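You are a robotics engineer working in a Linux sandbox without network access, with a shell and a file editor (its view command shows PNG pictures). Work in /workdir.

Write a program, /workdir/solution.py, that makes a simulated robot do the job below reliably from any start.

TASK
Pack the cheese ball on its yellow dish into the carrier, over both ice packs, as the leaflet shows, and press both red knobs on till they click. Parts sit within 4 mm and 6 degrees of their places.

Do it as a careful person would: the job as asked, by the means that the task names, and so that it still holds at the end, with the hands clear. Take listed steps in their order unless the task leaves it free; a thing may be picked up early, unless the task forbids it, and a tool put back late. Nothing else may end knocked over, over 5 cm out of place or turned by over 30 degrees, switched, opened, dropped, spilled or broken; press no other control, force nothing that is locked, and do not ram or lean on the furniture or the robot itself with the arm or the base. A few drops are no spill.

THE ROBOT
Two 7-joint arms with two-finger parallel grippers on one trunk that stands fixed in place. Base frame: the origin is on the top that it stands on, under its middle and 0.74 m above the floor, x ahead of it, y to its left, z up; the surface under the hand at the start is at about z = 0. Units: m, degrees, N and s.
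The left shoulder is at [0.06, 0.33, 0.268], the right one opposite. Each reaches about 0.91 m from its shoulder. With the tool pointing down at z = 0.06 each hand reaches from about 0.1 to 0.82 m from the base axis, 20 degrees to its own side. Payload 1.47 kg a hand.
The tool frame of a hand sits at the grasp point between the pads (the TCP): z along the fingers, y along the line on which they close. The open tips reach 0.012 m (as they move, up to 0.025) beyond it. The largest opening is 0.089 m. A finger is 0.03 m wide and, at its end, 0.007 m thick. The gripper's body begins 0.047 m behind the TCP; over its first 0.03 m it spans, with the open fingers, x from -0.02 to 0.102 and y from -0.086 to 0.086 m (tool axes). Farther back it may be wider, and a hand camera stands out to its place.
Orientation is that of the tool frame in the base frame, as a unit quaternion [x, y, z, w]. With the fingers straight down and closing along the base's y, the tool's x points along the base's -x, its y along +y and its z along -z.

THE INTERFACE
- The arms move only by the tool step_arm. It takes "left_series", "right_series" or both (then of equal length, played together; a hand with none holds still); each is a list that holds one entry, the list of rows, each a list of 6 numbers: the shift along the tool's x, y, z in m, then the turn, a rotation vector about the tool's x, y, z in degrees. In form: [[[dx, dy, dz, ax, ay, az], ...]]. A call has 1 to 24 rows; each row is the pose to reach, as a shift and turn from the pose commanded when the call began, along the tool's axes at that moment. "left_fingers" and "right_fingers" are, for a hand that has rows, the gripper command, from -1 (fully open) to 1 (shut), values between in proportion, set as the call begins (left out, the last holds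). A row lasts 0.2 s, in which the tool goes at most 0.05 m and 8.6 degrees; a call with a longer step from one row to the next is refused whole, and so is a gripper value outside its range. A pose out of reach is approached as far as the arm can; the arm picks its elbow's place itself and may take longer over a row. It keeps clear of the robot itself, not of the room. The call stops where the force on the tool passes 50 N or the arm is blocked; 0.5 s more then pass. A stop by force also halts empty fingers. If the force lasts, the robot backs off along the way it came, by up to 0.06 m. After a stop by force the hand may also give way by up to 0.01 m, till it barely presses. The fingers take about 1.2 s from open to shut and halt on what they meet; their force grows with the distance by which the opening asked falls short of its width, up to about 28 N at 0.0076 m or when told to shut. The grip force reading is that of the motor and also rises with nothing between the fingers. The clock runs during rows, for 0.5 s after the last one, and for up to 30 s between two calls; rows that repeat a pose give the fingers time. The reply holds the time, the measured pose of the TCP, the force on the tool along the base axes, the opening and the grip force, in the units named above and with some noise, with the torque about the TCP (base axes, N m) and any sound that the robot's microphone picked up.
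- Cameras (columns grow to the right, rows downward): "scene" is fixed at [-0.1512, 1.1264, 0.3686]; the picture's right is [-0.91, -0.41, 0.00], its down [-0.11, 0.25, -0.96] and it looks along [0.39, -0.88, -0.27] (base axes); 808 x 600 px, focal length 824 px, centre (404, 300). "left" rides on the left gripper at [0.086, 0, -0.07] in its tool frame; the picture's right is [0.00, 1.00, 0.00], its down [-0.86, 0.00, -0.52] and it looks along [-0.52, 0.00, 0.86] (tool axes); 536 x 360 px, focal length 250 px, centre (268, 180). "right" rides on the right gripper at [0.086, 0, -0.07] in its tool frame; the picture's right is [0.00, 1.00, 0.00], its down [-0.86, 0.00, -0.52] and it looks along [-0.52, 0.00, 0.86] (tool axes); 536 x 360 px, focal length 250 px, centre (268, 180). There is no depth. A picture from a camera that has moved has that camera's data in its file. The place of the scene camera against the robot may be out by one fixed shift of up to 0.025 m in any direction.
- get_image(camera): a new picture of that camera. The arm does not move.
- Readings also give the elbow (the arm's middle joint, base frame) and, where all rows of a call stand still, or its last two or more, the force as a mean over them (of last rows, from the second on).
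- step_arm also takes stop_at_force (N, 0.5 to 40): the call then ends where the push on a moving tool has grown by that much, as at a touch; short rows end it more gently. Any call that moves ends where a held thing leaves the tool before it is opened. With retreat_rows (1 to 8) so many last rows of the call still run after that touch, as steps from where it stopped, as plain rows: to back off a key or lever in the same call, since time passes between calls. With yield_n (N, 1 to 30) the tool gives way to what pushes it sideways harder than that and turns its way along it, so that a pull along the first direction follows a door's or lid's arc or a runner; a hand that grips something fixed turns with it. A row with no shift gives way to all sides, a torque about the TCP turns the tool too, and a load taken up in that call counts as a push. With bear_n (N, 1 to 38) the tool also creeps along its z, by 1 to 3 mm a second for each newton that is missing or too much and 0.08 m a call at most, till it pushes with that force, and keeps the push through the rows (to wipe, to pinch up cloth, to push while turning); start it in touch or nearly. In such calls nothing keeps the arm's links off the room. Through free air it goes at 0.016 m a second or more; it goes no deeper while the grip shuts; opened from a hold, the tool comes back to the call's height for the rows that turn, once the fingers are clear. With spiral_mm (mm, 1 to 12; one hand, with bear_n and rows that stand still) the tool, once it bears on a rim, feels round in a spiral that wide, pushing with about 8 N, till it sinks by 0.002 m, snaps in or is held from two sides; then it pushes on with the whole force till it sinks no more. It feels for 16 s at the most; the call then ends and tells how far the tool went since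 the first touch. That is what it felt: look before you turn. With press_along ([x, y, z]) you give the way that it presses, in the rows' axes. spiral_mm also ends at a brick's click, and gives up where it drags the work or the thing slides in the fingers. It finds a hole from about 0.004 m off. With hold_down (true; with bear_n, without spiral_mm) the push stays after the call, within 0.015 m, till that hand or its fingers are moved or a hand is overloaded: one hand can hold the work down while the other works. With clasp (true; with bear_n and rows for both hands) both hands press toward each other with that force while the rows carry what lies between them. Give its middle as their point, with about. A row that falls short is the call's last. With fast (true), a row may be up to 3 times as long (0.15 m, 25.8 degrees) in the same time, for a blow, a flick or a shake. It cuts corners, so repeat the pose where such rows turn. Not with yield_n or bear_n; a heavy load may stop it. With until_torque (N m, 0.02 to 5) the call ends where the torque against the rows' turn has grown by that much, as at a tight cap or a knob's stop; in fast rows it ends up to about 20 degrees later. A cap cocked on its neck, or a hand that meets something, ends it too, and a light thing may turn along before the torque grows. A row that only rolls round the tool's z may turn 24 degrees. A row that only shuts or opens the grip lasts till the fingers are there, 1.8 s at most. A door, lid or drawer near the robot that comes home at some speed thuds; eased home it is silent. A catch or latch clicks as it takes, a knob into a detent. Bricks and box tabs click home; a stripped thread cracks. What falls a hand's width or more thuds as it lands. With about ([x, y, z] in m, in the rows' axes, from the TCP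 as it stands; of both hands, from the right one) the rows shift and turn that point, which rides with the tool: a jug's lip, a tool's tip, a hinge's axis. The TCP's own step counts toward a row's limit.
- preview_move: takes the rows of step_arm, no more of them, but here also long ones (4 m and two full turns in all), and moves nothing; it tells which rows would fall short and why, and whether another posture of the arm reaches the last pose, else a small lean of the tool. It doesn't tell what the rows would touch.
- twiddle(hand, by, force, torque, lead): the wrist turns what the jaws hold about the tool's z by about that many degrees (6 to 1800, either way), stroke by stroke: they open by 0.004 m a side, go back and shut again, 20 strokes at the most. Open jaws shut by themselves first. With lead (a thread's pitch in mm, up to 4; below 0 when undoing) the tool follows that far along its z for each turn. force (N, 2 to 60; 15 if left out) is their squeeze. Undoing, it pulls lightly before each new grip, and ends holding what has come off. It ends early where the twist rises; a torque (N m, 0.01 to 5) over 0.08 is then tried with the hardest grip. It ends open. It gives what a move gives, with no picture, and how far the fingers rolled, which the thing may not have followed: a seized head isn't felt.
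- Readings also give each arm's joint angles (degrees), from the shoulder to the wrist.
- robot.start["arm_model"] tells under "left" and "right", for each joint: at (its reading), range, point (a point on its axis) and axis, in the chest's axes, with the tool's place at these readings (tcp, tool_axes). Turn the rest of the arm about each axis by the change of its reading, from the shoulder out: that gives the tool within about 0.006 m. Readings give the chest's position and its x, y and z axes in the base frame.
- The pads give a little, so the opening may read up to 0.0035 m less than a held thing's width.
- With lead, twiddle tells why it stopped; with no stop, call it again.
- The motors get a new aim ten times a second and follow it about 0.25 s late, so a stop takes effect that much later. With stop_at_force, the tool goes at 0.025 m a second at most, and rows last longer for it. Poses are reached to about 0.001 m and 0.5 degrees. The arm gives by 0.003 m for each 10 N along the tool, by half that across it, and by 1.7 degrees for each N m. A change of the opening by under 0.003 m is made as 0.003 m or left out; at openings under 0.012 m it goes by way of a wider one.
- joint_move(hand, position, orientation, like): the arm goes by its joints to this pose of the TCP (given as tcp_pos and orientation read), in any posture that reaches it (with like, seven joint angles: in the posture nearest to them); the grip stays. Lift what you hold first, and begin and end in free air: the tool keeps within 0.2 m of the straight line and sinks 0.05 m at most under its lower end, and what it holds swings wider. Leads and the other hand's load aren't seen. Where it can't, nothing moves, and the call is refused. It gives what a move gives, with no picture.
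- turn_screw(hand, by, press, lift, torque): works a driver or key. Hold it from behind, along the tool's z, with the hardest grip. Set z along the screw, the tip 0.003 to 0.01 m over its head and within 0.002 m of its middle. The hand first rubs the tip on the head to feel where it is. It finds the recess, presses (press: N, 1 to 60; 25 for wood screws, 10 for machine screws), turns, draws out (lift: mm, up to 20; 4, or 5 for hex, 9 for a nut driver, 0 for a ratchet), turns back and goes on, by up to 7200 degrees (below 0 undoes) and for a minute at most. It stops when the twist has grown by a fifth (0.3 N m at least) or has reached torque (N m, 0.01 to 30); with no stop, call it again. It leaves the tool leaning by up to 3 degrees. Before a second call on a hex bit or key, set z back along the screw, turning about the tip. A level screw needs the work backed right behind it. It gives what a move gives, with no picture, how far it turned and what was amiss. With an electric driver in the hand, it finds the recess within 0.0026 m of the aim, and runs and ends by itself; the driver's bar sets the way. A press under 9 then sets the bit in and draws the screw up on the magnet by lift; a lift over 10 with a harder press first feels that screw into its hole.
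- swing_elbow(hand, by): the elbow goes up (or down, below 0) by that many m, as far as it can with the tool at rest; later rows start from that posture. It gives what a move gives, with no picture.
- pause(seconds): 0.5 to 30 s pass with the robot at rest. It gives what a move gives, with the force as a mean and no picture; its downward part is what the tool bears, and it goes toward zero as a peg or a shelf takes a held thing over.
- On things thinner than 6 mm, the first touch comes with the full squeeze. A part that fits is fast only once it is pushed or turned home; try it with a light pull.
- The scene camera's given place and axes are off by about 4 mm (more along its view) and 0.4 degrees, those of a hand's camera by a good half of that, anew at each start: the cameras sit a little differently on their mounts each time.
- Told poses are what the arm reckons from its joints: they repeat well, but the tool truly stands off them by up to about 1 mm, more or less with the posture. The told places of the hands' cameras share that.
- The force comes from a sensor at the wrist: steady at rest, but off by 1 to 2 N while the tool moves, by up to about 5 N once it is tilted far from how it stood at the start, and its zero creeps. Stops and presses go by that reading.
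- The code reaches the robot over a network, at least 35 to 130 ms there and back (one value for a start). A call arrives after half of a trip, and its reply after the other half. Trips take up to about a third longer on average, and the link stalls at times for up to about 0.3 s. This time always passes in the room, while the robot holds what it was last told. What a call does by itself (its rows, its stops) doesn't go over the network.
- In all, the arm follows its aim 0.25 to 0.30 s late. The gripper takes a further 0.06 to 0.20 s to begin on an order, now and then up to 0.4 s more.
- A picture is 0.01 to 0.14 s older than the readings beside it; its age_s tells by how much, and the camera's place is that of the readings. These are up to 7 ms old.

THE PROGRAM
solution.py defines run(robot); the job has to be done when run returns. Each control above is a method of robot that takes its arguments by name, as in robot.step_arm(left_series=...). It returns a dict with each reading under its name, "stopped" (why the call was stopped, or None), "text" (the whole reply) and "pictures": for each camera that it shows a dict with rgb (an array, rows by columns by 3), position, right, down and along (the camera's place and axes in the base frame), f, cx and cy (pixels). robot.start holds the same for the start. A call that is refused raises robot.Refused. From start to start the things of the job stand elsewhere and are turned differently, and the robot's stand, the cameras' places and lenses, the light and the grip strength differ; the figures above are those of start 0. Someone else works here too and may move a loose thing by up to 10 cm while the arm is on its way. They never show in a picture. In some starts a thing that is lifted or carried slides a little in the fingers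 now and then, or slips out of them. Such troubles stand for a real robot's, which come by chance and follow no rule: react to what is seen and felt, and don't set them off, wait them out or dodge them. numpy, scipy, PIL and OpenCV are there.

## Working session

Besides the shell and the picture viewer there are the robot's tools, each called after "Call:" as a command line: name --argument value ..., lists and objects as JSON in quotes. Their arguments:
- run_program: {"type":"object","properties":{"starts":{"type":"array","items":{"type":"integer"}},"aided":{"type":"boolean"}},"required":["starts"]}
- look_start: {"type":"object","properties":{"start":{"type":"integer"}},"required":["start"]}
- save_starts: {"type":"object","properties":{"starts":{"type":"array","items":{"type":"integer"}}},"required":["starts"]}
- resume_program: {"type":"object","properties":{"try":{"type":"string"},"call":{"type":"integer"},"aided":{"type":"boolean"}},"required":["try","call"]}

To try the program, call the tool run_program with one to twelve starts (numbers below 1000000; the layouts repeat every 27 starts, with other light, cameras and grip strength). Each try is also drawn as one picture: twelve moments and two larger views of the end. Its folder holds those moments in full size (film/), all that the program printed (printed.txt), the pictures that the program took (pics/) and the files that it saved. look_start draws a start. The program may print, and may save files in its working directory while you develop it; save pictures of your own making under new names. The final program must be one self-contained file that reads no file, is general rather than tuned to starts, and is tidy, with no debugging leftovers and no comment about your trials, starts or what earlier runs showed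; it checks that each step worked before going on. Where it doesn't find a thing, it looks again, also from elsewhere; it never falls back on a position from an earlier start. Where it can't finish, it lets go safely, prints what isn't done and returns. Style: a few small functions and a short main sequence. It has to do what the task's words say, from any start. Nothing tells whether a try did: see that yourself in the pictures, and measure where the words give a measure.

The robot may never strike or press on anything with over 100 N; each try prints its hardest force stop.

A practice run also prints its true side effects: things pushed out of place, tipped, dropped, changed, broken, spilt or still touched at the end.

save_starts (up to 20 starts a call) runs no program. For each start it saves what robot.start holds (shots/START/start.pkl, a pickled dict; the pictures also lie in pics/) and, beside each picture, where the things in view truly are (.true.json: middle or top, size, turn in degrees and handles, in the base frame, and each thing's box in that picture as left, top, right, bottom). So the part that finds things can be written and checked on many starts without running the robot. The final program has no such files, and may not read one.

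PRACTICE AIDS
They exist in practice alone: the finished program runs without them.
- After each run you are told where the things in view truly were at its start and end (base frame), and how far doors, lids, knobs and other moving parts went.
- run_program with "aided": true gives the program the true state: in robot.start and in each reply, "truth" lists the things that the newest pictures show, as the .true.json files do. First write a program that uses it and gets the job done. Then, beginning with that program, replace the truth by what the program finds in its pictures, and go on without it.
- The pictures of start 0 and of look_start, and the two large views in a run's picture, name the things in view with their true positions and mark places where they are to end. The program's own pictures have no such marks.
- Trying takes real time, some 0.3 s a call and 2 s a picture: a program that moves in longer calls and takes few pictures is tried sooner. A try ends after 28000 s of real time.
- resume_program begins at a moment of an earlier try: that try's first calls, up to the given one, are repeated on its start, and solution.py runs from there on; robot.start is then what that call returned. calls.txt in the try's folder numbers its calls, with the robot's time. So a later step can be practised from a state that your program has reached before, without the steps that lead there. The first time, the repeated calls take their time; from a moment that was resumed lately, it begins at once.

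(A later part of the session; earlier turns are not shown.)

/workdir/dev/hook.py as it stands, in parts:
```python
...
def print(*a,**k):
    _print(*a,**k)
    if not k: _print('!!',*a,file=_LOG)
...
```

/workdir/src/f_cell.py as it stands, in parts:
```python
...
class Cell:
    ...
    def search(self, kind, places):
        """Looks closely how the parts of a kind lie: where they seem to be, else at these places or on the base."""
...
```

Call:
resume_program --try "017_start208" --call 326 --aided true

```text
start 208: the program ran to its end; ended at 434 s after 13 calls; force stops 0; side effects: keep dome is still touched; picture: runs/018_start208/film.png
truly, at the start (base frame, m): carrier base middle [0.409, -0.089, 0.031], turned -84.0 degrees; ice pack middle [0.241, 0.122, 0.011], turned -83.0 degrees; ice pack middle [0.099, 0.169, 0.011], turned 46.0 degrees; carrier shelf middle [0.38, -0.442, 0.018], turned 173.0 degrees; cheese ball dish middle [0.137, -0.128, 0.047], turned 26.0 degrees; carrier dome middle [0.467, 0.301, 0.068], turned -164.0 degrees; locking knob middle [0.185, -0.327, 0.011], turned -77.0 degrees; locking knob middle [0.419, -0.571, 0.011], turned 27.0 degrees; leaflet middle [0.634, -0.125, 0.133], turned -91.0 degrees
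truly, at the end (base frame, m): carrier base middle [0.408, -0.088, 0.042], turned -84.0 degrees; ice pack middle [0.448, -0.084, 0.027], turned -83.0 degrees; carrier shelf middle [0.408, -0.086, 0.059], turned 96.0 degrees; cheese ball dish middle [0.408, -0.083, 0.092], turned 96.0 degrees; carrier dome middle [0.407, -0.081, 0.121], turned 96.0 degrees; locking knob middle [0.422, -0.217, 0.083], turned 179.0 degrees; locking knob middle [0.393, 0.046, 0.056], turned 164.0 degrees; leaflet middle [0.634, -0.125, 0.133], turned -91.0 degrees
truly, parts that move: microwave start button slides from 0 (shut) to 2 (open) mm: -0 at the start, -0 to -0 on the way, -0 at the end; microwave stop button slides from 0 (shut) to 2 (open) mm: -0 at the start, -0 to -0 on the way, -0 at the end
-0.2] [0.03, -0.11, -0.01] 0.0384 0.0 [ 57.  60.   3.  49.  -7.  80. -23.] None ["left joints allow a turn about the tool's z of: [160.0, -210.0]", 'head pan, tilt: [-5.0, 62.7]']
[('carrier base', [0.409, -0.089, 0.031], 0), ('locking knob', [0.424, -0.222, 0.058], 0), ('locking knob', [0.394, 0.043, 0.058], 0)]
[[ 0.11 -0.99 -0.01]
 [-0.98 -0.11  0.17]
 [-0.17 -0.01 -0.99]]
0 [0.4252, -0.2282, 0.0718] [-1.1, 1.5, 13.9] [-0.1, -0.3, -0.03] 0.04 15.4 [ 57.  60.   3.  50.  -8.  79. -23.] None ["left joints allow a turn about the tool's z of: [160.0, -210.0]", 'head pan, tilt: [-5.0, 62.7]']
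[('carrier base', [0.409, -0.089, 0.031], 0), ('locking knob', [0.424, -0.222, 0.058], 0), ('locking knob', [0.394, 0.043, 0.058], 0)]
1 [0.4243, -0.227, 0.0715] [1.2, -1.0, 3.7] [0.03, -0.22, -0.04] 0.04 16.0 [ 57.  60.   3.  50.  -8.  79. -23.] None ["left joints allow a turn about the tool's z of: [160.0, -210.0]", 'head pan, tilt: [-5.0, 62.7]']
[('carrier base', [0.409, -0.089, 0.031], 0), ('locking knob', [0.424, -0.222, 0.058], 0), ('locking knob', [0.394, 0.043, 0.058], 0)]
2 [0.4222, -0.2254, 0.0722] [0.7, -2.9, -5.6] [0.01, -0.26, -0.18] 0.04 15.7 [ 57.  60.   3.  50.  -8.  80. -23.] None ["left joints allow a turn about the tool's z of: [160.0, -210.0]", 'head pan, tilt: [-5.0, 62.7]']
[('carrier base', [0.408, -0.088, 0.031], 0), ('locking knob', [0.423, -0.22, 0.058], 0), ('locking knob', [0.394, 0.044, 0.058], 0)]
3 [0.4232, -0.224, 0.0813] [-1.0, 2.3, -7.7] [0.17, -0.12, -0.01] 0.04 15.6 [ 57.  59.   3.  49.  -7.  81. -23.] None ["left joints allow a turn about the tool's z of: [160.0, -210.0]", 'head pan, tilt: [-5.0, 62.7]']
[('carrier base', [0.408, -0.087, 0.034], 2), ('locking knob', [0.423, -0.218, 0.067], 2), ('locking knob', [0.393, 0.047, 0.057], 2)]
4 [0.4229, -0.2247, 0.0903] [-0.2, 1.7, -7.6] [0.17, -0.06, -0.01] 0.04 15.2 [ 57.  59.   4.  48.  -7.  82. -23.] None ["left joints allow a turn about the tool's z of: [160.0, -210.0]", 'head pan, tilt: [-5.0, 62.7]']
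[('carrier base', [0.408, -0.086, 0.038], 4), ('locking knob', [0.422, -0.216, 0.075], 4), ('locking knob', [0.393, 0.048, 0.057], 4)]
5 [0.4224, -0.2256, 0.0992] [0.1, -0.4, -6.6] [0.15, -0.07, -0.04] 0.0396 14.9 [ 57.  59.   4.  47.  -7.  83. -24.] None ["left joints allow a turn about the tool's z of: [160.0, -210.0]", 'head pan, tilt: [-5.0, 62.7]']
[('carrier base', [0.408, -0.088, 0.042], 6), ('locking knob', [0.422, -0.217, 0.083], 6), ('locking knob', [0.393, 0.046, 0.056], 6)]
```

```bash
cd /workdir; cat > dev/rise.py <<'E'
import re,glob,sys,numpy as np
for f in sorted(glob.glob('runs/01[0-7]*/log.txt')):
    L=[l for l in open(f) if re.match(r'\d+ [\d.]+ step',l)]
    for i,l in enumerate(L):
        if "fingers': 0.135" in l and i+1<len(L) and 'bear_n' in L[i-1]:
            P=[np.array(eval(re.search(r'\[[^\]]*\]',x).group())) for x in L[i-1:i+2]]
            d=1000*(P[2]-P[1]-[0,0,.06]); b=re.search(r"'bear_n': (\d+)",L[i-1]).group(1)
            F=re.search(r'F (\[[^\]]*\])',L[i-1]).group(1)
            print(f[5:-8],b,F,np.round(1000*(P[1]-P[0]),1),np.round(d,1),'<<<' if np.abs(d).max()>2 else '')
E
python dev/rise.py > /tmp/r.txt; wc -l /tmp/r.txt; grep '<<<' /tmp/r.txt; grep ' 37 ' /tmp/r.txt | grep -v '<<<' | tail -12; cut -d' ' -f2 /tmp/r.txt | sort | uniq -c
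```

```text
32 /tmp/r.txt
014_start114 24 [-7.5, -2.7, 23.4] [-0.3 -0.1  0. ] [ -0.6   0.1 -11.1] <<<
014_start114 24 [0.2, 7.7, 22.4] [-0.1  0.4  0. ] [ -0.5   2.2 -14.3] <<<
014_start117 24 [-9.0, -0.7, 24.0] [-0.3  0.  -0.1] [ 0.  -0.4 -9.2] <<<
014_start117 37 [-8.9, 8.0, 36.7] [-1.3  0.1 -0.2] [ -1.9   1.9 -18.3] <<<
014_start120 12 [-2.8, 1.2, 9.1] [ 0.  -0.1  0. ] [-0.6  0.1 -4.1] <<<
014_start120 24 [-5.3, 6.1, 22.8] [0.  0.1 0. ] [ -0.9   1.1 -12.1] <<<
014_start125 24 [-9.0, 1.8, 23.4] [-0.3  0.   0. ] [ -0.3   0.6 -10.8] <<<
014_start125 24 [-4.5, 8.7, 24.3] [-0.2  0.   0.1] [ -1.2   1.5 -13.9] <<<
016_start1 24 [-4.9, 6.4, 23.7] [-0.2  0.1  0. ] [ -1.5   1.1 -13.9] <<<
016_start1 37 [-7.0, -11.0, 36.6] [-0.5 -0.2  0. ] [ -1.2  -3.  -25.5] <<<
016_start10 24 [-6.9, -6.1, 24.1] [0. 0. 0.] [-0.5 -1.  -9.4] <<<
016_start3 12 [-3.5, -3.8, 12.2] [ 0.  -0.1  0. ] [-0.3  0.1 -5. ] <<<
016_start8 24 [-6.3, -7.0, 24.8] [-0.1  0.1  0.1] [  0.4  -1.3 -12.9] <<<
016_start8 24 [-6.3, 5.4, 23.8] [0.  0.  0.1] [ -0.8   2.3 -15.9] <<<
017_start200 24 [-7.3, -3.7, 23.7] [-0.1 -0.1  0.1] [ -1.7  -0.6 -10.6] <<<
017_start200 24 [-2.6, 8.9, 22.9] [-0.1  0.5  0. ] [  0.    1.5 -14.3] <<<
017_start201 24 [-7.2, 1.9, 22.9] [-0.3  0.1  0. ] [-1.   0.4 -9.9] <<<
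017_start201 24 [-4.2, 7.2, 23.5] [0.  0.2 0. ] [ -1.3   2.2 -13.4] <<<
017_start202 37 [-11.9, -5.1, 37.9] [-0.4 -0.3  0.1] [ -2.7  -1.1 -19. ] <<<
017_start202 24 [-0.1, -7.0, 23.5] [-0.1 -0.2  0. ] [-0.2 -1.2 -8.4] <<<
017_start203 24 [-7.8, -2.4, 24.0] [-0.2  0.   0. ] [ -1.7   0.2 -10. ] <<<
017_start203 37 [-9.6, -9.4, 36.1] [-0.2 -0.2  0. ] [ -1.1  -1.8 -17.3] <<<
017_start204 37 [-11.2, -3.6, 36.0] [-1.2 -0.4  0. ] [ -0.7   0.5 -15.4] <<<
017_start204 12 [-3.3, -1.0, 11.5] [ 0.  -0.1 -0.1] [ 0.4 -0.3 -5.5] <<<
017_start205 37 [-11.1, 4.7, 36.1] [-0.8  0.1  0.1] [ -2.3  -0.3 -16.1] <<<
017_start205 24 [-5.0, 6.3, 24.0] [-0.2  0.2  0. ] [ -1.3   0.9 -13.1] <<<
017_start206 37 [-7.0, -11.3, 36.8] [-0.5 -0.3  0. ] [ -2.1  -3.3 -22.3] <<<
017_start206 24 [-7.4, 7.9, 25.2] [-0.1  0.3  0.1] [ -1.1   0.9 -14.2] <<<
017_start207 24 [-7.0, 7.1, 24.8] [ 0.2 -0.5 -0.1] [ -2.    1.6 -11.5] <<<
017_start207 24 [-7.7, -1.5, 23.1] [-0.6 -0.4  0.3] [-0.6  0.9 -9.7] <<<
017_start208 37 [-8.6, -11.1, 38.4] [-1.1 -0.3  0.1] [ -1.   -2.4 -20. ] <<<
017_start208 37 [-6.4, 8.9, 35.6] [-0.4  0.2  0. ] [ -1.8   4.2 -27.7] <<<
      3 12
     20 24
      9 37
```

```bash
cd /workdir; cat > solution.py <<'E'
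import numpy as np, cv2
def run(robot):
    def show(tag,r):
        print(tag,r['left_tcp_pos'],r['left_wrist_force'],r['left_gripper_width'],r['left_finger_force'],[l[:400] for l in r['text'].split('\n') if not l.startswith(('hardest','stops so','left','right_','clock','chest','truth','head'))])
    show('start',robot.start); print([k for k in robot.start])
    from scipy.spatial.transform import Rotation
    R=Rotation.from_quat(robot.start['left_orientation']).as_matrix()
    show('pause',robot.pause(seconds=.5))
    show('bear2',robot.step_arm(left_series=[[[0]*6]*6],bear_n=2,press_along=list(-R[2])))
    show('open',robot.step_arm(left_series=[[[0]*6]*2],left_fingers=.135))
    for i in range(3):
        r=robot.step_arm(left_series=[[list(R.T@[0,0,.008])+[0,0,0]]*2]); show(i,r)
    r=robot.step_arm(left_series=[[list(R.T@[0,0,-.002*k])+[0,0,0] for k in range(1,24)]],stop_at_force=5); show('down',r)
    r=robot.step_arm(left_series=[[list(R.T@[0,0,.008])+[0,0,0]]*2]); show('up8',r)
E
```

```text
(no output)
```

Call:
resume_program --try "017_start208" --call 325

```text
start 208: the program ran to its end; ended at 438 s after 8 calls; force stops 0; side effects: none; picture: runs/019_start208/film.png
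truly, at the start (base frame, m): carrier base middle [0.409, -0.089, 0.031], turned -84.0 degrees; ice pack middle [0.241, 0.122, 0.011], turned -83.0 degrees; ice pack middle [0.099, 0.169, 0.011], turned 46.0 degrees; carrier shelf middle [0.38, -0.442, 0.018], turned 173.0 degrees; cheese ball dish middle [0.137, -0.128, 0.047], turned 26.0 degrees; carrier dome middle [0.467, 0.301, 0.068], turned -164.0 degrees; locking knob middle [0.185, -0.327, 0.011], turned -77.0 degrees; locking knob middle [0.419, -0.571, 0.011], turned 27.0 degrees; leaflet middle [0.634, -0.125, 0.133], turned -91.0 degrees
truly, at the end (base frame, m): carrier base middle [0.409, -0.088, 0.031], turned -84.0 degrees; carrier shelf middle [0.409, -0.088, 0.048], turned 96.0 degrees; cheese ball dish middle [0.409, -0.089, 0.081], turned 96.0 degrees; carrier dome middle [0.409, -0.089, 0.11], turned 97.0 degrees; locking knob middle [0.423, -0.221, 0.058], turned 178.0 degrees; locking knob middle [0.394, 0.044, 0.058], turned 164.0 degrees; leaflet middle [0.634, -0.125, 0.133], turned -91.0 degrees
truly, parts that move: microwave start button slides from 0 (shut) to 2 (open) mm: -0 at the start, -0 to -0 on the way, -0 at the end; microwave stop button slides from 0 (shut) to 2 (open) mm: -0 at the start, -0 to -0 on the way, -0 at the end
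start [0.4256, -0.2292, 0.0798] [-6.4, 8.9, 35.6] 0.0237 27.9 ['heard: snap']
['stopped', 'text', 'clock', 'left_tcp_pos', 'left_orientation', 'left_wrist_force', 'left_mean force', 'left_wrist_torque', 'left_gripper_width', 'left_finger_force', 'left_joint angles', 'left_elbow', 'right_tcp_pos', 'right_orientation', 'right_wrist_force', 'right_mean force', 'right_wrist_torque', 'right_gripper_width', 'right_finger_force', 'right_joint angles', 'right_elbow', "left joints allow a turn about the tool's z of", 'chest position', 'chest axes', 'head pan, tilt', 'heard', 'pictures', 'arm_model']
pause [0.4257, -0.2293, 0.0798] [-6.2, 8.4, 35.3] 0.0237 27.6 []
bear2 [0.4242, -0.2278, 0.0798] [1.3, -4.6, 2.3] 0.0237 27.5 []
open [0.4241, -0.2278, 0.0798] [-0.7, -0.4, 0.0] 0.0384 0.1 []
0 [0.4229, -0.2252, 0.0853] [-0.4, -0.1, 0.0] 0.0384 0.0 []
1 [0.4232, -0.2255, 0.0932] [-0.5, -0.2, -0.3] 0.0384 0.1 []
2 [0.4237, -0.2256, 0.1012] [-0.6, -0.3, -0.4] 0.0384 0.0 []
down [0.4237, -0.2261, 0.0743] [-0.1, -0.4, 0.8] 0.0384 0.1 ["stopped in row 17 (left hand): the force on the tool changed by as much as was asked; the commanded pose now lies on the row's line, as far along as the tool got"]
up8 [0.4229, -0.2255, 0.0819] [-0.5, 0.0, -0.2] 0.0384 0.0 []
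```

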